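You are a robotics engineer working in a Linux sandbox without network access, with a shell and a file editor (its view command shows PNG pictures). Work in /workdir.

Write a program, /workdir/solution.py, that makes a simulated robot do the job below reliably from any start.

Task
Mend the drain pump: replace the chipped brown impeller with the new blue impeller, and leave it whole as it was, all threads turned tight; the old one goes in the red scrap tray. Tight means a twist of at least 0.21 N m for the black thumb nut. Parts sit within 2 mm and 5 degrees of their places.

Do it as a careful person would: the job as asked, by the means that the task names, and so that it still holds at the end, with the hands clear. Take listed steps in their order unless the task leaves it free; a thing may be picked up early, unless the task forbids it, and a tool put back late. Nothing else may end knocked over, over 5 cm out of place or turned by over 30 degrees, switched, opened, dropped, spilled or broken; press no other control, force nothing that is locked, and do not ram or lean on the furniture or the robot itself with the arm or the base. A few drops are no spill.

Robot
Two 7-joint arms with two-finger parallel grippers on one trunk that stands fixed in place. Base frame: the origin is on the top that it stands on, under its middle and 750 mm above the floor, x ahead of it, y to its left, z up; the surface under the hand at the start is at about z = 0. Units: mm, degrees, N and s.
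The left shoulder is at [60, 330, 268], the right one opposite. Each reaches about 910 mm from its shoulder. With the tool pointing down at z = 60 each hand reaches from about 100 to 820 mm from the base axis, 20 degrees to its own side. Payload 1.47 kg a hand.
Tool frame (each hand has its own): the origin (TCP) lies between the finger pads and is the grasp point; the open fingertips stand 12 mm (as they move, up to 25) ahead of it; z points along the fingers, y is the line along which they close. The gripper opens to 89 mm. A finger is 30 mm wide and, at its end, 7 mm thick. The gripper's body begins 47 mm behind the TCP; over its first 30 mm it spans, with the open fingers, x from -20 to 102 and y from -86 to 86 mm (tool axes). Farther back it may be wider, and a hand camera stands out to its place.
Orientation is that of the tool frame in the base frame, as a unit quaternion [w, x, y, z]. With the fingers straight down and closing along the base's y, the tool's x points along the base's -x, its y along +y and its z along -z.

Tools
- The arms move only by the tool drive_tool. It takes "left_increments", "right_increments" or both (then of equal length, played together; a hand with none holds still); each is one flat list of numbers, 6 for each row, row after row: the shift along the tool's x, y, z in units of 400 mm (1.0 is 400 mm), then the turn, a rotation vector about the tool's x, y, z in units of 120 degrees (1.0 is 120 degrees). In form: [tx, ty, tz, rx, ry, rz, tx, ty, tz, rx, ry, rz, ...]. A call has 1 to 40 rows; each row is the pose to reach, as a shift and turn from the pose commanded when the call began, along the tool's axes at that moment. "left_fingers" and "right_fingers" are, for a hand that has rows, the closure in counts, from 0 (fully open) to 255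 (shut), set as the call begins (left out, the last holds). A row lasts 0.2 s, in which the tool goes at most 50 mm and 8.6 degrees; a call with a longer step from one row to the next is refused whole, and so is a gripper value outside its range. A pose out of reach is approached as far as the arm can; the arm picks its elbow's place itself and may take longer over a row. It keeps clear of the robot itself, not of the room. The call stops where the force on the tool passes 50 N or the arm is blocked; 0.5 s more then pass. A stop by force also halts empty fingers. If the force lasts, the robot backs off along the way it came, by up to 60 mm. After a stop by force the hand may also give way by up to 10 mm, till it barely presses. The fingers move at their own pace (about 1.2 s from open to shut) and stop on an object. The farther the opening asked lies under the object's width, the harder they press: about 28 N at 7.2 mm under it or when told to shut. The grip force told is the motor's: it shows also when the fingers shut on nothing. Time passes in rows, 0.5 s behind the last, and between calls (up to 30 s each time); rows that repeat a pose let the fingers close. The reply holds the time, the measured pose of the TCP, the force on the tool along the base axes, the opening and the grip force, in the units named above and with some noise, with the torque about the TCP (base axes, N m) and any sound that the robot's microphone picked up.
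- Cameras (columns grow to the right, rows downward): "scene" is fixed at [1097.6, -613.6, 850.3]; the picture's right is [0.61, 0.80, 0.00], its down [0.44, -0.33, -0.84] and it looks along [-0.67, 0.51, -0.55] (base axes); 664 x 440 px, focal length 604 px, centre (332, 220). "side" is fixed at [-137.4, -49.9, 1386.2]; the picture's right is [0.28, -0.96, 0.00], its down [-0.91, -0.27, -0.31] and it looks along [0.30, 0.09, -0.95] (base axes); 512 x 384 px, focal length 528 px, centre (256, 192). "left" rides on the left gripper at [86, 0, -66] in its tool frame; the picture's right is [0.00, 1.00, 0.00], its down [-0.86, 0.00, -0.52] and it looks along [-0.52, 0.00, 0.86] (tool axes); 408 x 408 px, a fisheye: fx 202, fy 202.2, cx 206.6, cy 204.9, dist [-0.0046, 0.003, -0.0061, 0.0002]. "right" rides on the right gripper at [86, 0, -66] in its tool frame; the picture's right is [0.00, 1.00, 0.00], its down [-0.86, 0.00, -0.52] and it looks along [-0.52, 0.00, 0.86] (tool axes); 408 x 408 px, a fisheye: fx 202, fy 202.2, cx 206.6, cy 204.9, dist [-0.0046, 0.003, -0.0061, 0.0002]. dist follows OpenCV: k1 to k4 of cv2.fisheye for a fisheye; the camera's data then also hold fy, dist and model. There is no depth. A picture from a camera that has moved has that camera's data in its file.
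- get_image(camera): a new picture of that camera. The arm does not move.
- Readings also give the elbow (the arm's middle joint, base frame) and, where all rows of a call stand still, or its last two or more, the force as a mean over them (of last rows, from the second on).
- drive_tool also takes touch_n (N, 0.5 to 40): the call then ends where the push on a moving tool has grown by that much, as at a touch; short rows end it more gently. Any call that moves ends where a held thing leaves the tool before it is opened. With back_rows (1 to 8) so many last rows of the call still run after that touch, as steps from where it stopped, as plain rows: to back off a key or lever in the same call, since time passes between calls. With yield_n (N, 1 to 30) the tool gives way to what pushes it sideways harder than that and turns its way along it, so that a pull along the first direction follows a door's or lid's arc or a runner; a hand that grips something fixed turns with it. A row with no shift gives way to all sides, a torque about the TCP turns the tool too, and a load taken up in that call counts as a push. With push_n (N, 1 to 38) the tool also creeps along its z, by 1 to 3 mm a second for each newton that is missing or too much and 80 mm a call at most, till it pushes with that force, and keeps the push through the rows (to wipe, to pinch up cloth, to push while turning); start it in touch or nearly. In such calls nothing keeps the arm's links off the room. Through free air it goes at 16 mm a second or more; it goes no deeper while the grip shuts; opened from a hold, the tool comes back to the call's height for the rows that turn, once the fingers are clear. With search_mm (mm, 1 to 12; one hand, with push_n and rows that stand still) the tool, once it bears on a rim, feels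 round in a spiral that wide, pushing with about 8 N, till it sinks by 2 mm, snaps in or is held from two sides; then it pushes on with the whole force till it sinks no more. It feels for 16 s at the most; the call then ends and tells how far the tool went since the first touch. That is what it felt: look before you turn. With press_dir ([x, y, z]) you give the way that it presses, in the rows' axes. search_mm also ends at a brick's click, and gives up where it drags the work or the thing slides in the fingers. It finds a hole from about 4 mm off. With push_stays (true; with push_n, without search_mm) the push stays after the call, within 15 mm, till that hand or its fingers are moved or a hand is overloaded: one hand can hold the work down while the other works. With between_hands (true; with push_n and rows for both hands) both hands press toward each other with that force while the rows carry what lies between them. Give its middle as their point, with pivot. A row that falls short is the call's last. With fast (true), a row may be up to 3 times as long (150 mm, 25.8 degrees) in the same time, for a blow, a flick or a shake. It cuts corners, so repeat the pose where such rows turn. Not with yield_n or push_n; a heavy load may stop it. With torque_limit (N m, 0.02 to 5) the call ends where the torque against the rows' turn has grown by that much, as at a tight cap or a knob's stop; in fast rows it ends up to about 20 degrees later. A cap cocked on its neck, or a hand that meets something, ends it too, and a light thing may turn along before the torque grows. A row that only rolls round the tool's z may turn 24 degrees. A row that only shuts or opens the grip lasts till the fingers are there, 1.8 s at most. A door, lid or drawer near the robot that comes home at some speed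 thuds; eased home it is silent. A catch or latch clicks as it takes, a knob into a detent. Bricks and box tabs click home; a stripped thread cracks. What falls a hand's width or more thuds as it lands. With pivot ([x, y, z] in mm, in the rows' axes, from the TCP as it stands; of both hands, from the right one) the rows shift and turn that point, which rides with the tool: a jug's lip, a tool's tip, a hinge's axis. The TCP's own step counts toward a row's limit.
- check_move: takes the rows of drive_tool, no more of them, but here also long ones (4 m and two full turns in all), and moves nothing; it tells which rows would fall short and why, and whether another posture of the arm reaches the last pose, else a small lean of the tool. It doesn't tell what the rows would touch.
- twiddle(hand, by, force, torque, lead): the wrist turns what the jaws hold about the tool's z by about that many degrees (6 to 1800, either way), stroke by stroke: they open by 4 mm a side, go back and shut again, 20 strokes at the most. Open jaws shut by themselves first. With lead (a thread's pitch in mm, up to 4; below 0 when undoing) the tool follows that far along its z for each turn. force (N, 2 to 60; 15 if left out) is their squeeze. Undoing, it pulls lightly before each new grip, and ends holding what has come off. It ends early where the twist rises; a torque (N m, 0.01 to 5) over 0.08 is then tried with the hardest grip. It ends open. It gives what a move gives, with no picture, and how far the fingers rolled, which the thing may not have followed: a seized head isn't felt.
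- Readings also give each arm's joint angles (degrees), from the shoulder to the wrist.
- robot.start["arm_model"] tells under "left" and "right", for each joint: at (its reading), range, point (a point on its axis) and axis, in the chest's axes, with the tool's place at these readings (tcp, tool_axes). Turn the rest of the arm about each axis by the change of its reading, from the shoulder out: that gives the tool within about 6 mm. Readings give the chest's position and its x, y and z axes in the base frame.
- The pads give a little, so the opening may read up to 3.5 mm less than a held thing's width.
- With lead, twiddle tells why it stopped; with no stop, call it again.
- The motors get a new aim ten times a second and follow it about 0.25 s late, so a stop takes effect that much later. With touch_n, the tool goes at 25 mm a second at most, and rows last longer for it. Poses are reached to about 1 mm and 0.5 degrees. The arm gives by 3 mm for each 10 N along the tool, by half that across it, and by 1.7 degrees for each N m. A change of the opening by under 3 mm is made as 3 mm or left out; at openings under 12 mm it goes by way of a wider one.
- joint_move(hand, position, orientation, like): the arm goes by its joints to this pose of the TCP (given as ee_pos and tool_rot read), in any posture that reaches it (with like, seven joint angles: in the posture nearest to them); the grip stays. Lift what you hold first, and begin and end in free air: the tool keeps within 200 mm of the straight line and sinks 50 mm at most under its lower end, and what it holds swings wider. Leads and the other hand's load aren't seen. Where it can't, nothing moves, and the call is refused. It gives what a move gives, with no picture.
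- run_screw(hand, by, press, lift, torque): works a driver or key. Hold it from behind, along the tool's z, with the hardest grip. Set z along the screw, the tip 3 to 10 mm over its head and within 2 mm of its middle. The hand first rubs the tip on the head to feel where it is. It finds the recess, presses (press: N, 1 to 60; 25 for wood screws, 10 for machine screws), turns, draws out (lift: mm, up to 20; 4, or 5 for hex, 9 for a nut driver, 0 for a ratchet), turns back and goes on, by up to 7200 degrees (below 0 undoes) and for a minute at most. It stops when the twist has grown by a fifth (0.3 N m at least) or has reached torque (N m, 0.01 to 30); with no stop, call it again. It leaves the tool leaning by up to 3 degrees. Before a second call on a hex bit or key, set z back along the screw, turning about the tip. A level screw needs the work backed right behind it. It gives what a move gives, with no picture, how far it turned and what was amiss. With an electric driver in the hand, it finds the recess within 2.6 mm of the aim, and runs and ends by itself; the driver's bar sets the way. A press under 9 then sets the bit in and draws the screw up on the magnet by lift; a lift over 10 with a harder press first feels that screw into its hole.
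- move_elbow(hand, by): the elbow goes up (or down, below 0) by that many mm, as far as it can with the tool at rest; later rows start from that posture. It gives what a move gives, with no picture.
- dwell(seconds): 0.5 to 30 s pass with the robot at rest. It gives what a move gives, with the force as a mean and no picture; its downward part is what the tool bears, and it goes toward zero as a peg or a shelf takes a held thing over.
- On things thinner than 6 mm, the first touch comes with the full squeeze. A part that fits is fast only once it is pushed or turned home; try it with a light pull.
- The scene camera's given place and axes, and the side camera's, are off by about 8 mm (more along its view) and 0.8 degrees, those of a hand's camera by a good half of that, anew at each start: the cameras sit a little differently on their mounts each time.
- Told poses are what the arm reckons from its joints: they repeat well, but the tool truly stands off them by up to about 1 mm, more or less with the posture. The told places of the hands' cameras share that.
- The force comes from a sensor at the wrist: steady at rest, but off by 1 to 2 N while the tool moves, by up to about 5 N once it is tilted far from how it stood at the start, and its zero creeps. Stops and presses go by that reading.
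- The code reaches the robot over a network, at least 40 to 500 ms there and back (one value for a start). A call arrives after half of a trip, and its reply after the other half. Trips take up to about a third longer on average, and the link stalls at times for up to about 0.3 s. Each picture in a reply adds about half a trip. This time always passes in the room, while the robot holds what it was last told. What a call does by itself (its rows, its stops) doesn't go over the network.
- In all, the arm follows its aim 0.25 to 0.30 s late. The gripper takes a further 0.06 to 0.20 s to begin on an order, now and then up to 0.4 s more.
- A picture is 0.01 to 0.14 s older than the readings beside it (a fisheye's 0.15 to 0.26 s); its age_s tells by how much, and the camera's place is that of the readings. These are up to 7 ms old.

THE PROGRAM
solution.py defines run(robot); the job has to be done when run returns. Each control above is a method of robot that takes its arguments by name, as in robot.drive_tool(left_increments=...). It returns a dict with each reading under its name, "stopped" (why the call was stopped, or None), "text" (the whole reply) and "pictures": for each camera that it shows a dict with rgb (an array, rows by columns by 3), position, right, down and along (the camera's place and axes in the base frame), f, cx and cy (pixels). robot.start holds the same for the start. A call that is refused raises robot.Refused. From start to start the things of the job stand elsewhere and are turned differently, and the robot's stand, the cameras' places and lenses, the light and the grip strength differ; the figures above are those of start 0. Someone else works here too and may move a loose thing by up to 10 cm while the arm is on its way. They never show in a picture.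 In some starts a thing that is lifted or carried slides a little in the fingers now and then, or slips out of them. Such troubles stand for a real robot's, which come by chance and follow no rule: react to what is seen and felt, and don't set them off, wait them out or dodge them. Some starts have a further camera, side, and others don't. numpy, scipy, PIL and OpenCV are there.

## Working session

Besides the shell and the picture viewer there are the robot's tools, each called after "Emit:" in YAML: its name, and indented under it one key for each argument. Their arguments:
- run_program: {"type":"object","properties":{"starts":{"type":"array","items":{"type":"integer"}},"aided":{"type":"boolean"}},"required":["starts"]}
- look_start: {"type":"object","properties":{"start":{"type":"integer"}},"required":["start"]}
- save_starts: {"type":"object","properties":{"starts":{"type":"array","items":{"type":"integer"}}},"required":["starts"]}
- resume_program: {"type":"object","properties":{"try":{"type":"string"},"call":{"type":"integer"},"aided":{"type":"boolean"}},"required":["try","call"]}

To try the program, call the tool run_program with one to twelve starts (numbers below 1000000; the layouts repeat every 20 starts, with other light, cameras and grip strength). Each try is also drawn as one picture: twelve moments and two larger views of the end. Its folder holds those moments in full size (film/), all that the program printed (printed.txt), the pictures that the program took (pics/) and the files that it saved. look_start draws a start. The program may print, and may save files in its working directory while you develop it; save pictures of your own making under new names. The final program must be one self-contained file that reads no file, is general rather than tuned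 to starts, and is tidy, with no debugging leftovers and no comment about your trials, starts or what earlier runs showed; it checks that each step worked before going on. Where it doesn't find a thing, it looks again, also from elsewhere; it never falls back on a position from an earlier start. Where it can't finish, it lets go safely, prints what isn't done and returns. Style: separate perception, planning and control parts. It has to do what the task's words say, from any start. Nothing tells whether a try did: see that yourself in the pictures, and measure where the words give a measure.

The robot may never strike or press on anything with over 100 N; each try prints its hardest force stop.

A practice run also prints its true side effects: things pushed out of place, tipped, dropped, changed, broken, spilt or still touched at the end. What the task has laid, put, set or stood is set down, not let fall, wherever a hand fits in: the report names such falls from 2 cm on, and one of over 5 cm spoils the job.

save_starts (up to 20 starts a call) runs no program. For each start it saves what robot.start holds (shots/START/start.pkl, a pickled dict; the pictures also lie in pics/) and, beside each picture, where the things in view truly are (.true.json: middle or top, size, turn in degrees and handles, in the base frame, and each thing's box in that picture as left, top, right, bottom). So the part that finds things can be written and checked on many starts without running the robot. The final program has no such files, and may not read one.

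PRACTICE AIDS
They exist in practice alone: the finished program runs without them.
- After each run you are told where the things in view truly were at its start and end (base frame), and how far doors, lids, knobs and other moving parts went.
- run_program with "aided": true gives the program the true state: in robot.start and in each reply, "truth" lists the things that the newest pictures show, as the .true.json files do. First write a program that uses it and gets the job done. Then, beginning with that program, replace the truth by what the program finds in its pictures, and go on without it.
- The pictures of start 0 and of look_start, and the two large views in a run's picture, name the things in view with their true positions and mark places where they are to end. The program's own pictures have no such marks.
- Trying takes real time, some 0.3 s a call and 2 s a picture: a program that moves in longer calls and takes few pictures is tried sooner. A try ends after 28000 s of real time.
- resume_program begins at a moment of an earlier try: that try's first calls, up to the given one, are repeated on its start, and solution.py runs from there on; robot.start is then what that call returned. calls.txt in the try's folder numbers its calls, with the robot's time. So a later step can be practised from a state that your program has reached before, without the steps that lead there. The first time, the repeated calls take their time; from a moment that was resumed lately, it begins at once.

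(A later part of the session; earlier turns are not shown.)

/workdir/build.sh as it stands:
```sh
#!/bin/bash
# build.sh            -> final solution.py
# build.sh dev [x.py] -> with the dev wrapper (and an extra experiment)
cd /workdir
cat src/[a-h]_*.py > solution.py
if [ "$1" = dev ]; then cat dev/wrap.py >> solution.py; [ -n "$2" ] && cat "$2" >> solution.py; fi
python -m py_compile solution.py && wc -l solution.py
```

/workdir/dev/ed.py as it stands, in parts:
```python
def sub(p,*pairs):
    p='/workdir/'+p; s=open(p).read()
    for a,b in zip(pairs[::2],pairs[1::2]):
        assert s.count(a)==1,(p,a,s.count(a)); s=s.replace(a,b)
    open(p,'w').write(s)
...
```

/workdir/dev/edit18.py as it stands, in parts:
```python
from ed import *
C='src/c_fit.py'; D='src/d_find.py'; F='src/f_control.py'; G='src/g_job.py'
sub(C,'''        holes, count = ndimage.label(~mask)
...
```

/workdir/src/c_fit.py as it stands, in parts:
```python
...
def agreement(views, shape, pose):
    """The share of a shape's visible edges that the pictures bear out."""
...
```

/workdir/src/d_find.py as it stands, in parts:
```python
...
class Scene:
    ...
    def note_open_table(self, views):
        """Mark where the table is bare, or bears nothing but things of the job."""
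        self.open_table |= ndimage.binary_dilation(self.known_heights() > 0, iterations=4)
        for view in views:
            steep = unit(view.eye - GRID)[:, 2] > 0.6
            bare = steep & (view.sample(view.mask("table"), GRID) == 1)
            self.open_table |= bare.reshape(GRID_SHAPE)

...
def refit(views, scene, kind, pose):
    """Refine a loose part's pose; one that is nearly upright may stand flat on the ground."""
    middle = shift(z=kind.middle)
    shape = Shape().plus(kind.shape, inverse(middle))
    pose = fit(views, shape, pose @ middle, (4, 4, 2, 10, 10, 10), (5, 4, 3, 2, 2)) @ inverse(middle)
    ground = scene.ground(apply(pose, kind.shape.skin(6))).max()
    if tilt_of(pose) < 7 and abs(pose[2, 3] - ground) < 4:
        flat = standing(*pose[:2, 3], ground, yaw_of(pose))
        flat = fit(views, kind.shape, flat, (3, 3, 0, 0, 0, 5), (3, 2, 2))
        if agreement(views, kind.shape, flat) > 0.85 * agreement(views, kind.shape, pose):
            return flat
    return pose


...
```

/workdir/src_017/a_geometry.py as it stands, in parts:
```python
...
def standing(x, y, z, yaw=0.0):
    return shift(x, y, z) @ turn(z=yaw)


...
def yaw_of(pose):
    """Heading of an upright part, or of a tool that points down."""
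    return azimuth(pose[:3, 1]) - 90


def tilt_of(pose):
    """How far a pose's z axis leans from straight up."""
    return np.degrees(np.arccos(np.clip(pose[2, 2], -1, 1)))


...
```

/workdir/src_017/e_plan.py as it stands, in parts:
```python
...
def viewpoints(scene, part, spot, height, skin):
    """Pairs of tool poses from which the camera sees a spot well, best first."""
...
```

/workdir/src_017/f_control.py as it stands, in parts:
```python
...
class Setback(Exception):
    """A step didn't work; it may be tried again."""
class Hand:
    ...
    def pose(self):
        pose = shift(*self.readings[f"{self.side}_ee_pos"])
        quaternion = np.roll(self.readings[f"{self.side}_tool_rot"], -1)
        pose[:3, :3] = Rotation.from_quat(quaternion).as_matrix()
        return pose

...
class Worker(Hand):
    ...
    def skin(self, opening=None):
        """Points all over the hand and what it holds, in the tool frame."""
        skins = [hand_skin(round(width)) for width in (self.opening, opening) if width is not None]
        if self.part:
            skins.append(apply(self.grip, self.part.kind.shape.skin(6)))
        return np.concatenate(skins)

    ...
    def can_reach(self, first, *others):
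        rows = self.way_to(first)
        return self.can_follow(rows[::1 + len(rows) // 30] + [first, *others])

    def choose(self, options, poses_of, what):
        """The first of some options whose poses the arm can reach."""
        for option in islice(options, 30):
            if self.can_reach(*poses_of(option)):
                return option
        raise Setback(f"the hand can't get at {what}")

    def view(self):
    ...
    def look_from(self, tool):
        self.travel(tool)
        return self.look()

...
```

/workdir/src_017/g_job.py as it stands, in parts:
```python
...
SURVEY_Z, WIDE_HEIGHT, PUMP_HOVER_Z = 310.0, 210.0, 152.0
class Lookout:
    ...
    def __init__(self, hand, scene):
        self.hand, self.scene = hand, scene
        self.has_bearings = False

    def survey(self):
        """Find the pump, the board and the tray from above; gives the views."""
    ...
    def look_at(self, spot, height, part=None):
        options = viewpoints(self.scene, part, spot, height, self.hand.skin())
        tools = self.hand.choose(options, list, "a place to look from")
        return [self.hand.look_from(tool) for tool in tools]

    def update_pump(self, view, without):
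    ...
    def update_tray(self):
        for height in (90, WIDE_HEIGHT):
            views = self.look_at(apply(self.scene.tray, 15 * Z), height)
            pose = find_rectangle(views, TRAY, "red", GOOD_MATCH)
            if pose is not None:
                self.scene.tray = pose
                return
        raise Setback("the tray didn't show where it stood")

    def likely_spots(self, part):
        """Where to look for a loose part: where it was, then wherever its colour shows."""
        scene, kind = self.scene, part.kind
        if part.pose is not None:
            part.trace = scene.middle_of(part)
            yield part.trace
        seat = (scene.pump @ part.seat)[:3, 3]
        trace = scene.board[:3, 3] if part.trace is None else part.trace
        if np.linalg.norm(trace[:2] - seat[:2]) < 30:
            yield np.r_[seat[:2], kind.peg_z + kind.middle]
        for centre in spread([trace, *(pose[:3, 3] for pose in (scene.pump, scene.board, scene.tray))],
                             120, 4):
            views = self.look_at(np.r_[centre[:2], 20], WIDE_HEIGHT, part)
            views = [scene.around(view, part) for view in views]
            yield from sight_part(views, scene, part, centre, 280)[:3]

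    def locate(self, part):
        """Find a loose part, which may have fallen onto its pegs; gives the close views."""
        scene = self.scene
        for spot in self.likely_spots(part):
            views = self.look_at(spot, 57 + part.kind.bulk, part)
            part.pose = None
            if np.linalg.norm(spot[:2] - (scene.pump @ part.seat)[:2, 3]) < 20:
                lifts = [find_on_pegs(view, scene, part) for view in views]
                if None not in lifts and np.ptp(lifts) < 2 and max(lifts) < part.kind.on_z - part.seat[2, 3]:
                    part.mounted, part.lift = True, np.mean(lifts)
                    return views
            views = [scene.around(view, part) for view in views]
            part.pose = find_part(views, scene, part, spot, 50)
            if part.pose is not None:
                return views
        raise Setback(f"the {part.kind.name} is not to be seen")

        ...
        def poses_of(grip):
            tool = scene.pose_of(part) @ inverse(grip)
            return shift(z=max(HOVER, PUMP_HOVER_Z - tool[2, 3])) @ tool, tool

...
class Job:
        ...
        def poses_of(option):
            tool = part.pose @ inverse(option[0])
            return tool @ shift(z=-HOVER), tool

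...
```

```bash
cd /workdir/dev; cat > edit18b.py <<'E'
from ed import *
C='src/c_fit.py'; D='src/d_find.py'; F='src/f_control.py'; G='src/g_job.py'
sub(D,'if tilt_of(pose) < 7 and abs(pose[2, 3] - ground) < 4:','if tilt_of(pose) < 20 and abs(pose[2, 3] - ground) < 5:',
'''flat = standing(*pose[:2, 3], ground, yaw_of(pose))''','''flat = standing(*(pose @ middle)[:2, 3], ground, yaw_of(pose))''',
'> 0.85 * agreement(views','> 0.8 * agreement(views')
sub(F,'''    def choose(self, options, poses_of, what):
        """The first of some options whose poses the arm can reach."""
        for option in islice(options, 30):
            if self.can_reach(*poses_of(option)):
                return option
        raise Setback(f"the hand can't get at {what}")
''','''    def first_in_reach(self, options, poses_of):
        """The first of some options whose poses the arm can reach, if any."""
        return next((option for option in islice(options, 30) if self.can_reach(*poses_of(option))), None)

    def choose(self, options, poses_of, what):
        option = self.first_in_reach(options, poses_of)
        if option is None:
            raise Setback(f"the hand can't get at {what}")
        return option
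''')
sub(G,'''        self.has_bearings = False

    def survey''','''        self.has_bearings, self.misses = False, 0

    def survey''',
'''        options = viewpoints(self.scene, part, spot, height, self.hand.skin())
        tools = self.hand.choose(options, list, "a place to look from")
        return [self.hand.look_from(tool) for tool in tools]
''','''        """Two views of a spot, from another side after each miss; none if it is out of reach."""
        options = viewpoints(self.scene, part, spot, height, self.hand.skin())
        first = 2 * self.misses % max(1, len(options))
        tools = self.hand.first_in_reach(options[first:] + options[:first], list)
        return [self.hand.look_from(tool) for tool in tools or ()]
''',
'''            views = self.look_at(np.r_[centre[:2], 20], WIDE_HEIGHT, part)
''','''            views = self.look_at(np.r_[centre[:2], 20], WIDE_HEIGHT, part)
            scene.note_open_table(views)
''',
'''            if np.linalg.norm(spot[:2] - (scene.pump @ part.seat)[:2, 3]) < 20:
''','''            if views and np.linalg.norm(spot[:2] - (scene.pump @ part.seat)[:2, 3]) < 20:
''',
'''            if part.pose is not None:
                return views
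        raise Setback''','''            if part.pose is not None:
                self.misses = 0
                return views
        self.misses += 1
        raise Setback''',
'''        raise Setback("the tray didn't show where it stood")''','''        self.misses += 1
        raise Setback("the tray didn't show where it stood")''')
E
python3 edit18b.py; OMP_NUM_THREADS=1 OPENBLAS_NUM_THREADS=1 timeout 575 python3 t22.py 123 137 144 187 226 257 258 259 273 278 289 298 16 | cut -c1-200; cat t22.out | cut -c1-170 | grep " ok " | grep " t0.0 "; cd ..; dev/lg.sh 014_start22 24 36 200 | cut -c1-200
```

```text
123 ok 015_start3 [53, 54] blue | new [304.9 -145.2 4.0] y90.0 t10.3 0.80 | truth ([304.0, -144.0, 14.0], -180.0, 11) | old [304.9 -145.2 4.1] y90.1 t10.4ag 0.83 0.75 0.6s 1.9s
187 ok 017_start0 [85, 86] nut | new [361.1 -56.4 17.3] y-89.6 t177.7 0.65 | truth ([361.0, -57.0, 9.0], -35.0, 180) | old [361.2 -56.5 17.4] y154.6 t178.1ag 0.61 0.66 2.8s 3.5s
226 ok 017_start18 [52, 53] nut | new [309.7 -2.6 0.7] y-6.9 t6.6 0.66 | truth ([310.0, -4.0, 9.0], -100.0, 7) | old [310.1 -2.9 1.1] y-4.0 t5.1ag 0.59 0.68 0.3s 1.1s
257 ok 017_start3 [25, 26] cover | new [218.1 -188.6 4.5] y177.9 t7.4 0.70 | truth ([220.0, -172.0, 29.0], 178.0, 8) | old None 22.7s 4.2s
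258 ok 017_start3 [31, 32] cover | new [218.2 -188.5 4.4] y177.9 t7.4 0.73 | truth ([220.0, -172.0, 29.0], 178.0, 8) | old None 22.8s 6.2s
259 ok 017_start3 [37, 38] cover | new [218.1 -188.5 4.3] y177.9 t7.4 0.73 | truth ([220.0, -172.0, 29.0], 178.0, 8) | old None 23.6s 6.3s
273 ok 017_start37 [11, 12] blue | new [210.8 70.1 7.5] y72.1 t18.0 0.77 | truth ([208.0, 70.0, 16.0], 162.0, 19) | old [210.7 70.0 7.4] y71.7 t17.0ag 0.72 0.76 0.8s 2.7s
278 ok 017_start37 [32, 33] blue | new [210.9 70.1 7.5] y72.3 t18.0 0.80 | truth ([208.0, 70.0, 16.0], 162.0, 19) | old [210.9 70.1 7.5] y72.3 t18.0ag 0.78 0.79 0.7s 1.7s
16 FALSE 014_start0 [31, 32] brown | new [352.9 -228.2 20.1] y-62.5 t179.3 0.86 | truth None | old [352.9 -228.2 20.1] y-62.4 t179.4ag 0.89 0.79 4.5s 9.0s
13
137 ok 015_start6 [26, 27] cover | new [402.6 -216.7 0.0] y-78.4 t0.0 0.64 | truth ([389.0, -218.0, 26.0], -79.0, 0) | old [402.6 -216.7 0.0] y-78.4 t0.0ag 0.63 0.64 1.7s
144 ok 015_start7 [13, 14] nut | new [300.2 -104.8 0.0] y-2.9 t0.0 0.57 | truth ([300.0, -105.0, 9.0], -75.0, 0) | old [299.7 -104.8 0.0] y-52.0 t0.0ag 0.57 0.51 2.0s 3.9
289 ok 017_start8 [46, 47] nut | new [266.8 -45.5 0.0] y-94.7 t0.0 0.58 | truth ([267.0, -46.0, 9.0], -45.0, 0) | old [265.0 -45.9 -0.3] y3.4 t7.5ag 0.57 0.57 2.4s 3.9s
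298 ok 017_start9 [44, 45] nut | new [411.4 -44.5 0.0] y3.9 t0.0 0.63 | truth ([412.0, -45.0, 9.0], 169.0, 0) | old [411.4 -44.4 0.0] y3.9 t0.0ag 0.64 0.59 0.3s 0.8s
#25 t58 w63 drive L13  -> [256.6 66.6 229.7] y-150.1 t179.8 F [0.3, -0.3, -0.1] op 88.8 J7 84  
#26 pic7 motor 288,-138,59 -45 0; blue 334,47,18 -136 0; cover 276,-146,98 -45 0; nut 247,-97,114 -45 0; nut 325,-175,114 -45 0; brown 288,-138,82 -45 0
#27 t61 w66 drive L8  -> [360.0 125.9 229.9] y-150.1 t179.9 F [0.0, -0.1, 0.0] op 88.8 J7 68  
#28 pic8 motor 288,-138,59 -45 0; blue 334,47,18 -136 0; cover 276,-146,98 -45 0; nut 247,-97,114 -45 0; nut 325,-175,114 -45 0; brown 288,-138,82 -45 0
  * sight_part blue impeller[[334, 48, 10]] 0.0s
#30 t65 w70 drive L12  -> [274.8 14.3 87.8] y-150.1 t179.8 F [0.1, 0.0, 0.0] op 88.8 J7 86  
#31 pic9 motor 288,-138,59 -45 0; blue 297,91,18 -138 0; cover 276,-146,98 -45 0; nut 247,-97,114 -45 0; nut 325,-175,114 -45 0; brown 288,-138,82 -45 0
#32 t67 w73 drive L7  -> [329.0 45.2 87.9] y-150.1 t179.8 F [0.1, -0.4, 0.2] op 88.8 J7 76  
#33 pic10 motor 288,-138,59 -45 0; blue 297,91,18 -138 0; cover 276,-146,98 -45 0; nut 247,-97,114 -45 0; nut 325,-175,114 -45 0; brown 288,-138,82 -45 0
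  * sight_part blue impeller[] 0.0s
  * find_part blue impellerNone 0.0s
#35 t72 w77 drive L13  -> [236.7 -138.6 230.2] y-180.0 t179.7 F [0.0, -0.3, -0.3] op 88.8 J7 69  
#36 pic11 motor 288,-138,59 -45 0; blue 297,91,18 -138 0; cover 276,-146,98 -45 0; nut 247,-97,114 -45 0; nut 325,-175,114 -45 0; brown 288,-138,82 -45 0
```

```bash
cd /workdir; for s in 16 19; do echo "--- $s"; grep -n "follow_pump\|^==" runs/017_start$s/log.txt | cut -c1-90 | awk '{k=$0; sub(/^[0-9]+:/,"",k); split(k,a,"t0.0"); if (a[1]!=p) print $0; p=a[1]}' | tail -32; done
```

```text
--- 16
99:  * follow_pump [217.3 -235.1 0.0] y-59.0 t0.0ag 0.78 0.1s
107:  * follow_pump [217.1 -234.9 0.0] y-59.0 t0.0ag 0.77 0.1s
124:== take off the cover #91 w795
128:  * follow_pump [217.2 -234.9 0.0] y-58.9 t0.0ag 0.75 0.1s
146:== put the brown impeller in the scrap tray #108 w832
150:  * follow_pump [217.4 -235.0 0.0] y-59.0 t0.0ag 0.82 0.1s
166:  * follow_pump [217.2 -235.1 0.0] y-59.0 t0.0ag 0.83 0.1s
205:== fit the blue impeller #159 w950
227:  * follow_pump [217.5 -235.1 0.0] y-59.0 t0.0ag 0.86 0.1s
231:  * follow_pump [217.1 -234.9 0.0] y-59.0 t0.0ag 0.81 0.1s
240:  * follow_pump [217.5 -235.2 0.0] y-59.0 t0.0ag 0.81 0.1s
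262:  * follow_pump [217.4 -235.1 0.0] y-59.0 t0.0ag 0.83 0.1s
264:== put the cover back #205 w1034
286:  * follow_pump [217.2 -234.8 0.0] y-59.0 t0.0ag 0.83 0.1s
290:  * follow_pump [217.4 -234.6 0.0] y-59.0 t0.0ag 0.82 0.1s
298:  * follow_pump [217.3 -234.9 0.0] y-58.9 t0.0ag 0.77 0.1s
300:== screw on the first thumb nut #230 w1086
322:  * follow_pump [217.3 -235.0 0.0] y-59.1 t0.0ag 0.70 0.1s
326:  * follow_pump [217.2 -235.0 0.0] y-58.8 t0.0ag 0.60 0.1s
335:  * follow_pump [217.2 -234.9 0.0] y-58.6 t0.0ag 0.64 0.1s
347:  * follow_pump [217.8 -235.5 0.0] y-59.0 t0.0ag 0.66 0.1s
356:  * follow_pump [217.7 -235.2 0.0] y-58.3 t0.0ag 0.64 0.1s
358:== screw on the second thumb nut #273 w1376
380:  * follow_pump [217.4 -235.0 0.0] y-58.9 t0.0ag 0.78 0.2s
384:  * follow_pump [217.6 -235.8 0.0] y-59.0 t0.0ag 0.78 0.2s
393:  * follow_pump [208.7 -230.7 0.0] y-63.0 t0.0ag 0.79 0.1s
412:  * follow_pump [209.0 -230.8 0.0] y-62.9 t0.0ag 0.72 0.2s
421:  * follow_pump [208.7 -230.5 0.0] y-63.0 t0.0ag 0.79 0.2s
423:== check that the first thumb nut is still tight #323 w1700
427:  * follow_pump [208.6 -230.5 0.0] y-62.7 t0.0ag 0.68 0.2s
435:  * follow_pump [209.0 -230.7 0.0] y-62.7 t0.0ag 0.68 0.2s
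437:== take the hands clear #332 w1730
--- 19
95:  * follow_pump [268.1 -219.0 0.0] y-102.5 t0.0ag 0.76 0.1s
103:  * follow_pump [268.1 -218.8 0.0] y-102.5 t0.0ag 0.74 0.1s
120:== take off the cover #87 w810
124:  * follow_pump [268.1 -219.2 0.0] y-102.7 t0.0ag 0.71 0.1s
141:== put the brown impeller in the scrap tray #103 w846
145:  * follow_pump [268.0 -218.6 0.0] y-102.5 t0.0ag 0.85 0.1s
160:  * follow_pump [268.2 -218.7 0.0] y-102.5 t0.0ag 0.84 0.1s
197:== fit the blue impeller #151 w962
256:  * follow_pump [268.2 -218.7 0.0] y-102.4 t0.0ag 0.89 0.1s
260:  * follow_pump [268.0 -218.6 0.0] y-102.5 t0.0ag 0.80 0.1s
268:  * follow_pump [268.1 -218.9 0.0] y-102.5 t0.0ag 0.82 0.1s
289:  * follow_pump [268.2 -218.9 0.0] y-102.5 t0.0ag 0.85 0.1s
291:== put the cover back #222 w1094
313:  * follow_pump [268.2 -219.0 0.0] y-102.7 t0.0ag 0.80 0.1s
317:  * follow_pump [268.1 -218.8 0.0] y-102.6 t0.0ag 0.78 0.1s
327:  * follow_pump [267.9 -219.1 0.0] y-102.6 t0.0ag 0.73 0.1s
329:== screw on the first thumb nut #249 w1147
352:  * follow_pump [268.3 -219.4 0.0] y-102.9 t0.0ag 0.70 0.1s
356:  * follow_pump [268.4 -219.3 0.0] y-102.8 t0.0ag 0.72 0.1s
364:  * follow_pump [268.0 -219.5 0.0] y-103.1 t0.0ag 0.71 0.1s
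377:  * follow_pump [268.2 -219.0 0.0] y-102.8 t0.0ag 0.67 0.1s
386:  * follow_pump [268.1 -219.5 0.0] y-103.0 t0.0ag 0.73 0.1s
388:== screw on the second thumb nut #293 w1421
410:  * follow_pump [267.7 -219.5 0.0] y-102.9 t0.0ag 0.75 0.2s
414:  * follow_pump [267.9 -219.2 0.0] y-102.9 t0.0ag 0.72 0.2s
423:  * follow_pump [269.7 -213.0 0.0] y-97.4 t0.0ag 0.72 0.2s
438:  * follow_pump [269.9 -213.0 0.0] y-97.3 t0.0ag 0.72 0.1s
447:  * follow_pump [269.9 -212.9 0.0] y-97.2 t0.0ag 0.74 0.2s
449:== check that the first thumb nut is still tight #339 w1712
453:  * follow_pump [270.2 -212.6 0.0] y-97.2 t0.0ag 0.69 0.2s
461:  * follow_pump [270.0 -212.9 0.0] y-97.2 t0.0ag 0.70 0.1s
463:== take the hands clear #348 w1741
```

```bash
cd /workdir; sed -n 376,422p runs/017_start16/log.txt | cut -c1-260 | grep -v "pic"; echo; sed -n 412,424p runs/017_start19/log.txt | cut -c1-330| grep -v "pic"; grep -c search_mm runs/017_*/log.txt
```

```text
#287 check l 18 every row is in reach
#288 t968 w1396 drive L18  -> [186.9 -185.7 167.3] y167.4 t179.1 F [0.9, -0.4, -1.0] Tz 0.02 op 26.3 J 65 11 65  
  * find_in_hand thumb nut slid=True [0.7 0.1 28.0] y-134.7 t179.1 -> [0.7 0.1 27.8] y-134.6 t178.5 ag 0.85 world [187.1 -186.0 139.5] y-58.0 t0.7 0.1s
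  * follow_pump [217.4 -235.0 0.0] y-58.9 t0.0ag 0.78 0.2s
#290 t970 w1399 drive L4 touch_n=3.5 -> [186.9 -185.5 152.1] y166.8 t178.8 F [0.6, -0.5, -0.8] Tz 0.02 op 25.9 J 65 11 64  
  * find_in_hand thumb nut slid=True [0.7 0.1 27.8] y-134.6 t178.5 -> [0.7 0.4 28.0] y-134.6 t178.6 ag 0.85 world [186.9 -185.9 124.1] y-58.6 t0.3 0.1s
  * follow_pump [217.6 -235.8 0.0] y-59.0 t0.0ag 0.78 0.2s
#292 t972 w1402 drive L2  -> [188.0 -186.3 150.1] y166.6 t178.8 F [1.0, -0.2, -1.0] Tz 0.02 op 25.9 J 65 11 64  
#293 t974 w1405 drive L21 touch_n=6.0 -> [187.5 -186.2 144.7] y166.3 t178.8 F [0.6, 0.0, -1.1] Tz 0.02 op 25.9 J 65 11 64  row 10: TOUCH
#294 t992 w1445 drive L10 push_n=8.0 search_mm=3.0 -> [182.4 -178.6 139.1] y162.3 t178.3 F [0.4, -9.2, -0.8] Tz -0.19 op 25.9 J 63 13 60  the left tool went since the first touch: [-4.6, 6.7, -0.6]
#295 t994 w1448 drive L1 left_fingers=134.0 -> [182.3 -178.6 139.0] y162.3 t178.3 F [0.9, -0.4, -1.1] Tz 0.02 op 42.2 J 63 13 60  
#296 t995 w1449 drive L4  -> [183.9 -175.1 174.7] y162.9 t178.3 F [0.9, -0.4, -1.1] Tz 0.01 op 42.2 J 63 13 59  
#297 check l 6 every row is in reach
#298 t997 w1450 drive L6 left_fingers=132.0 -> [188.3 -185.5 177.3] y166.0 t179.7 F [0.4, -0.3, -1.1] Tz 0.02 op 42.2 J 64 12 64  
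  * follow_pump [208.7 -230.7 0.0] y-63.0 t0.0ag 0.79 0.1s
  * find_on_pegs thumb nut 6.2ag 0.75 0.1s
#300 t999 w1452 drive L2  -> [182.4 -179.3 177.0] y162.1 t179.7 F [0.7, -0.4, -0.9] Tz 0.02 op 42.2 J 64 13 61  
#301 t1001 w1453 drive L8 touch_n=6.0 -> [182.7 -179.2 139.7] y162.1 t179.6 F [0.6, -0.5, -1.1] Tz 0.03 op 42.2 J 64 13 62  
#302 t1066 w1555 twidd L0 by=1800.0 force=20.0 lead=1.0 torque=0.32 -> [182.5 -179.1 137.3] y-88.9 t179.3 F [0.5, -0.4, -1.0] Tz 0.02 op 39.2 J 20 63 -170  fingers rolled: 1150.0 | strokes: 7
#303 t1068 w1556 drive L3  -> [182.5 -179.1 162.6] y-88.7 t179.2 F [0.3, -0.6, -0.8] Tz 0.02 op 39.2 J 19 65 -172  
#304 check l 21 left hand would fall short: row 14, 15, 16, 17, 18, 19, 20, 21 (row 14: joint 7 at its end (1 is at the shoulder); short by 0.0 mm and 140.0 degrees; another posture of the arm reaches the last pose)
#305 check l 20 left hand would fall short: row 14, 15, 16, 17, 18, 19, 20 (row 14: joint 7 at its end (1 is at the shoulder); short by 0.0 mm and 139.0 degrees; another posture of the arm reaches the last pose)
#306 check l 19 left hand would fall short: row 14, 15, 16, 17, 18, 19 (row 14: joint 7 at its end (1 is at the shoulder); short by 0.0 mm and 139.0 degrees; another posture of the arm reaches the last pose)
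#307 check l 23 left hand would fall short: row 14, 15, 16, 17, 18, 19, 20, 21, 22, 23 (row 14: joint 7 at its end (1 is at the shoulder); short by 5.0 mm and 143.0 degrees; another posture of the arm reaches the last pose)
#308 check l 18 left hand would fall short: row 14, 15, 16, 17, 18 (row 14: joint 7 at its end (1 is at the shoulder); short by 0.0 mm and 138.0 degrees; another posture of the arm reaches the last pose)
#309 check l 24 left hand would fall short: row 14, 15, 16, 17, 18, 19, 20, 21, 22, 23, 24 (row 14: joint 7 at its end (1 is at the shoulder); short by 1.0 mm and 139.0 degrees; another posture of the arm reaches the last pose)
#310 check l 18 left hand would fall short: row 14, 15, 16, 17, 18 (row 14: joint 7 at its end (1 is at the shoulder); short by 6.0 mm and 143.0 degrees; another posture of the arm reaches the last pose)
#311 check l 30 left hand would fall short: row 26, 27, 28, 29, 30 (row 26: joint 7 at its end (1 is at the shoulder); short by 0.0 mm and 148.0 degrees; another posture of the arm reaches the last pose)
#312 check l 26 left hand would fall short: row 14, 15, 16, 17, 18, 19, 20, 21, 22, 23 (row 14: joint 7 at its end (1 is at the shoulder); short by 0.0 mm and 140.0 degrees; another posture of the arm reaches the last pose)
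#313 check l 29 every row is in reach
#314 t1074 w1566 drive L20 left_fingers=132.0 -> [182.5 -178.8 170.1] y45.9 t179.8 F [0.5, -0.5, -0.7] Tz 0.01 op 43.3 J 37 43 -47  
#315 t1077 w1567 drive L9 left_fingers=132.0 -> [182.8 -178.9 177.8] y87.0 t179.7 F [0.4, -0.2, -0.7] Tz 0.03 op 43.3 J 41 37 -8  
  * follow_pump [209.0 -230.8 0.0] y-62.9 t0.0ag 0.72 0.2s
  * find_on_pegs thumb nut 2.5ag 0.67 0.1s
#317 t1080 w1570 drive L9 touch_n=6.0 -> [182.8 -179.2 136.0] y87.3 t179.9 F [0.5, -0.4, -0.7] Tz 0.02 op 43.3 J 42 36 -6  
#318 t1152 w1693 twidd L0 by=1800.0 force=20.0 lead=1.0 torque=0.32 -> [182.0 -178.8 133.6] y3.8 t179.6 F [0.7, -0.2, -0.9] Tz 0.03 op 38.9 J 32 48 -84  fingers rolled: 1018.0 | strokes: 8 | stopped: the twist at the wrist rose to the torque asked for
#319 t1153 w1694 drive L3  -> [181.7 -178.3 158.5] y3.8 t179.6 F [0.5, -0.3, -1.0] Tz 0.01 op 38.9 J 30 50 -86  
#320 check l 28 every row is in reach
#321 t1158 w1698 drive L20 left_fingers=132.0 -> [182.0 -179.1 166.7] y140.8 t179.9 F [0.5, -0.4, -0.6] Tz 0.02 op 42.9 J 48 31 44  
#322 t1160 w1699 drive L8 left_fingers=132.0 -> [182.1 -179.1 174.7] y177.3 t179.9 F [0.5, -0.7, -1.0] Tz 0.02 op 42.9 J 51 26 79  
  * follow_pump [208.7 -230.5 0.0] y-63.0 t0.0ag 0.79 0.2s
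  * find_on_pegs thumb nut 0.3ag 0.80 0.1s

  * find_in_hand thumb nut slid=True [0.4 0.3 28.1] y-74.7 t179.5 -> [0.4 0.2 28.6] y-74.7 t179.5 ag 0.83 world [280.5 -163.1 123.7] y-102.5 t0.2 0.1s
  * follow_pump [267.9 -219.2 0.0] y-102.9 t0.0ag 0.72 0.2s
#312 t1024 w1448 drive L2  -> [280.5 -162.8 150.4] y-177.2 t179.4 F [0.4, 0.1, 0.3] Tz 0.0 op 26.9 J 63 2 68  
#313 t1027 w1452 drive L20 touch_n=6.0 -> [281.0 -162.3 145.1] y-177.2 t179.4 F [0.4, 0.6, 0.8] Tz -0.02 op 26.9 J 63 2 68  row 10: TOUCH
#314 t1042 w1484 drive L10 push_n=8.0 search_mm=3.0 -> [276.8 -154.4 138.7] y179.3 t179.4 F [0.7, 1.0, 11.8] Tz -0.03 op 25.9 J 62 3 65  the left tool went since the first touch: [-3.6, 7.5, -0.9]
#315 t1044 w1486 drive L1 left_fingers=132.0 -> [276.8 -154.3 138.6] y179.3 t179.4 F [0.2, 0.2, 0.6] Tz 0.0 op 42.7 J 62 3 65  
#316 t1046 w1487 drive L4  -> [275.4 -151.8 168.5] y179.3 t179.2 F [0.4, 0.5, 0.2] Tz 0.0 op 42.7 J 61 4 65  
#317 check l 6 every row is in reach
#318 t1048 w1488 drive L6 left_fingers=132.0 -> [280.9 -163.1 176.1] y-178.4 t179.9 F [0.6, 0.2, 0.4] Tz 0.0 op 42.7 J 62 3 68  
  * follow_pump [269.7 -213.0 0.0] y-97.4 t0.0ag 0.72 0.2s
  * find_on_pegs thumb nut 5.9ag 0.66 0.1s
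runs/017_start0/log.txt:0
runs/017_start13/log.txt:2
runs/017_start15/log.txt:0
runs/017_start16/log.txt:2
runs/017_start18/log.txt:0
runs/017_start19/log.txt:1
runs/017_start24/log.txt:0
runs/017_start3/log.txt:0
runs/017_start34/log.txt:1
runs/017_start37/log.txt:0
runs/017_start8/log.txt:0
runs/017_start9/log.txt:1
```

```bash
cd /workdir; grep -B1 search_mm runs/01[57]_*/log.txt | grep -v "^--" | sed 's/runs.//; s/.log.txt//; s/ w[0-9]* drive//; s/ J [-0-9 ]* / /' | cut -c1-210
```

```text
015_start1-#175 t634 L25 touch_n=16.0 -> [218.5 -200.8 112.8] y145.6 t178.7 F [-1.0, -0.3, -0.7] Tz -0.03 op 45.6 J7 20  row 15: TOUCH
015_start1:#176 t638 L10 push_n=18.0 search_mm=3.0 -> [218.1 -200.6 106.0] y144.8 t178.8 F [-0.6, -0.8, -0.2] Tz -0.03 op 45.6 J7 19  the left tool went since the first touch: [-0.1, 0.2, -5.6] | row 10: it san
015_start1-#275 t905 L20 touch_n=6.0 -> [170.4 -168.0 145.1] y175.4 t178.7 F [-1.3, -0.6, -0.6] Tz -0.03 op 27.5 J7 74  row 9: TOUCH
015_start1:#276 t922 L10 push_n=8.0 search_mm=3.0 -> [163.9 -165.7 138.5] y176.6 t178.6 F [0.2, -7.8, 4.5] Tz -0.03 op 26.0 J7 76  the left tool went since the first touch: [-6.1, 2.3, -1.6]
015_start10-#188 t733 L25 touch_n=16.0 -> [335.0 -237.5 112.7] y-102.1 t178.2 F [0.3, 1.2, -0.1] Tz 0.01 op 45.6 J7 117  row 15: TOUCH
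015_start10:#189 t741 L10 push_n=18.0 search_mm=3.0 -> [334.7 -237.8 105.8] y-102.3 t178.4 F [0.4, 0.5, -0.1] Tz 0.01 op 45.6 J7 117  the left tool went since the first touch: [-0.1, -0.1, -6.3] | row 10: it sa
015_start10-#248 t847 L20 touch_n=6.0 -> [324.2 -288.8 144.6] y-132.4 t179.0 F [0.1, -0.1, 0.2] Tz 0.02 op 26.2 J7 101  row 11: TOUCH
015_start10:#249 t863 L10 push_n=8.0 search_mm=3.0 -> [313.6 -289.3 139.0] y-131.3 t178.3 F [-0.4, 0.0, 0.5] Tz 0.01 op 25.8 J7 103  the left tool went since the first touch: [-10.1, -0.5, -0.6] | row 10: it sa
015_start10-#294 t1067 L21 touch_n=6.0 -> [341.0 -183.4 145.7] y-149.4 t178.6 F [-0.2, 0.1, -0.2] Tz 0.02 op 25.8 J7 90  row 10: TOUCH
015_start10:#295 t1070 L10 push_n=8.0 search_mm=3.0 -> [340.2 -181.9 140.0] y-149.4 t178.8 F [1.0, -1.1, 0.1] Tz 0.02 op 25.8 J7 90  the left tool went since the first touch: [-1.0, 1.7, -5.6] | row 10: it sank
015_start11-#227 t723 L21 touch_n=6.0 -> [258.9 -252.1 146.0] y-139.9 t178.2 F [0.5, 0.1, 0.5] Tz -0.03 op 27.2 J7 116  row 9: TOUCH
015_start11:#228 t727 L10 push_n=8.0 search_mm=3.0 -> [259.8 -249.6 139.6] y-140.8 t178.2 F [0.6, -0.9, 0.7] Tz -0.05 op 26.4 J7 115  the left tool went since the first touch: [0.8, 2.6, -6.4] | row 10: it sank
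015_start11-#273 t916 L20 touch_n=6.0 -> [298.4 -148.2 145.9] y-170.7 t179.1 F [0.3, 1.2, 0.3] Tz -0.02 op 27.6 J7 72  row 10: TOUCH
015_start11:#274 t921 L10 push_n=8.0 search_mm=3.0 -> [297.1 -146.5 139.7] y-170.7 t178.9 F [0.5, -0.2, 0.2] Tz -0.03 op 27.6 J7 72  the left tool went since the first touch: [-1.1, 1.6, -6.2] | row 10: it sank
015_start2-#260 t812 L20 touch_n=6.0 -> [326.9 -175.8 145.1] y164.9 t178.9 F [0.5, -0.2, 0.5] Tz 0.01 op 25.9 J7 33  row 9: TOUCH
015_start2:#261 t815 L10 push_n=8.0 search_mm=3.0 -> [326.2 -174.9 140.0] y164.9 t179.0 F [1.3, -0.5, 0.7] Tz 0.0 op 25.9 J7 33  the left tool went since the first touch: [-0.8, 0.8, -5.4] | row 10: it sank and
015_start2-#303 t1012 L21 touch_n=6.0 -> [248.3 -98.3 145.8] y-179.5 t178.7 F [0.5, -0.2, 0.1] Tz 0.02 op 27.5 J7 66  row 9: TOUCH
015_start2:#304 t1019 L10 push_n=8.0 search_mm=3.0 -> [246.6 -95.7 139.3] y-179.5 t178.8 F [-0.1, -0.9, 0.9] Tz 0.05 op 27.2 J7 66  the left tool went since the first touch: [-1.4, 1.3, -0.8] | row 10: it sank 
015_start7-#226 t733 L20 touch_n=6.0 -> [181.4 -218.0 145.4] y106.6 t178.4 F [-0.1, 0.9, 0.6] Tz 0.01 op 28.1 J7 -11  row 9: TOUCH
015_start7:#227 t735 L10 push_n=8.0 search_mm=3.0 -> [180.7 -217.5 139.8] y106.6 t178.6 F [-0.4, -0.1, 0.8] Tz 0.01 op 28.1 J7 -11  the left tool went since the first touch: [-0.8, 0.6, -5.6] | row 10: it sank 
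017_start13-#221 t716 L24 touch_n=16.0 -> [238.9 -148.2 114.0] y-141.8 t178.2 F [0.7, 0.9, 0.2] Tz 0.01 op 45.5 row 13: TOUCH
017_start13:#222 t719 L10 push_n=18.0 search_mm=3.0 -> [238.8 -147.4 99.1] y-141.9 t178.0 F [0.6, -0.4, 0.7] Tz 0.02 op 45.5 the left tool went since the first touch: [0.0, 0.7, -15.0] | row 10: it sank and bea
017_start13-#334 t1010 L20 touch_n=6.0 -> [284.8 -112.2 142.2] y-172.4 t179.5 F [0.4, 0.4, 0.5] Tz 0.01 op 25.7 row 8: TOUCH
017_start13:#335 t1013 L10 push_n=8.0 search_mm=3.0 -> [283.8 -110.8 136.9] y-172.8 t179.5 F [0.9, -0.3, 0.1] Tz 0.04 op 25.7 the left tool went since the first touch: [-0.9, 1.4, -5.4] | row 10: it sank and be
017_start16-#250 t776 L21 touch_n=6.0 -> [245.2 -279.9 144.8] y151.0 t178.8 F [0.7, -0.3, -0.7] Tz 0.01 op 26.6 row 10: TOUCH
017_start16:#251 t782 L10 push_n=8.0 search_mm=3.0 -> [244.9 -280.0 139.1] y148.9 t178.8 F [0.7, 0.1, -0.2] Tz 0.0 op 25.9 the left tool went since the first touch: [-0.1, 0.0, -0.1] | row 10: it sank and bears
017_start16-#293 t974 L21 touch_n=6.0 -> [187.5 -186.2 144.7] y166.3 t178.8 F [0.6, 0.0, -1.1] Tz 0.02 op 25.9 row 10: TOUCH
017_start16:#294 t992 L10 push_n=8.0 search_mm=3.0 -> [182.4 -178.6 139.1] y162.3 t178.3 F [0.4, -9.2, -0.8] Tz -0.19 op 25.9 the left tool went since the first touch: [-4.6, 6.7, -0.6]
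017_start19-#313 t1027 L20 touch_n=6.0 -> [281.0 -162.3 145.1] y-177.2 t179.4 F [0.4, 0.6, 0.8] Tz -0.02 op 26.9 row 10: TOUCH
017_start19:#314 t1042 L10 push_n=8.0 search_mm=3.0 -> [276.8 -154.4 138.7] y179.3 t179.4 F [0.7, 1.0, 11.8] Tz -0.03 op 25.9 the left tool went since the first touch: [-3.6, 7.5, -0.9]
017_start34-#298 t976 L21 touch_n=6.0 -> [345.4 -123.8 145.8] y-170.7 t178.8 F [0.1, -0.4, 0.0] Tz 0.01 op 27.9 row 9: TOUCH
017_start34:#299 t979 L10 push_n=8.0 search_mm=3.0 -> [344.6 -122.6 140.1] y-170.7 t178.8 F [0.8, -1.4, 0.4] Tz 0.02 op 27.9 the left tool went since the first touch: [-0.7, 1.2, -5.6] | row 10: it sank and bea
017_start9-#291 t958 L21 touch_n=6.0 -> [366.7 -130.7 145.5] y-166.2 t178.9 F [-0.3, 0.1, 0.3] Tz 0.0 op 28.2 row 9: TOUCH
017_start9:#292 t961 L10 push_n=8.0 search_mm=3.0 -> [366.2 -130.1 139.6] y-166.1 t179.0 F [0.6, -0.8, 0.5] Tz 0.0 op 28.2 the left tool went since the first touch: [-0.6, 0.6, -5.7] | row 10: it sank and bears
```

```bash
cd /workdir; ./build.sh; python3 dev/names.py; ./build.sh dev
```

```text
2088 solution.py
undefined {}
unused []
unknown attrs []
long [913, 915, 971, 1191, 1216, 1301, 1551, 1773]
2155 solution.py
```

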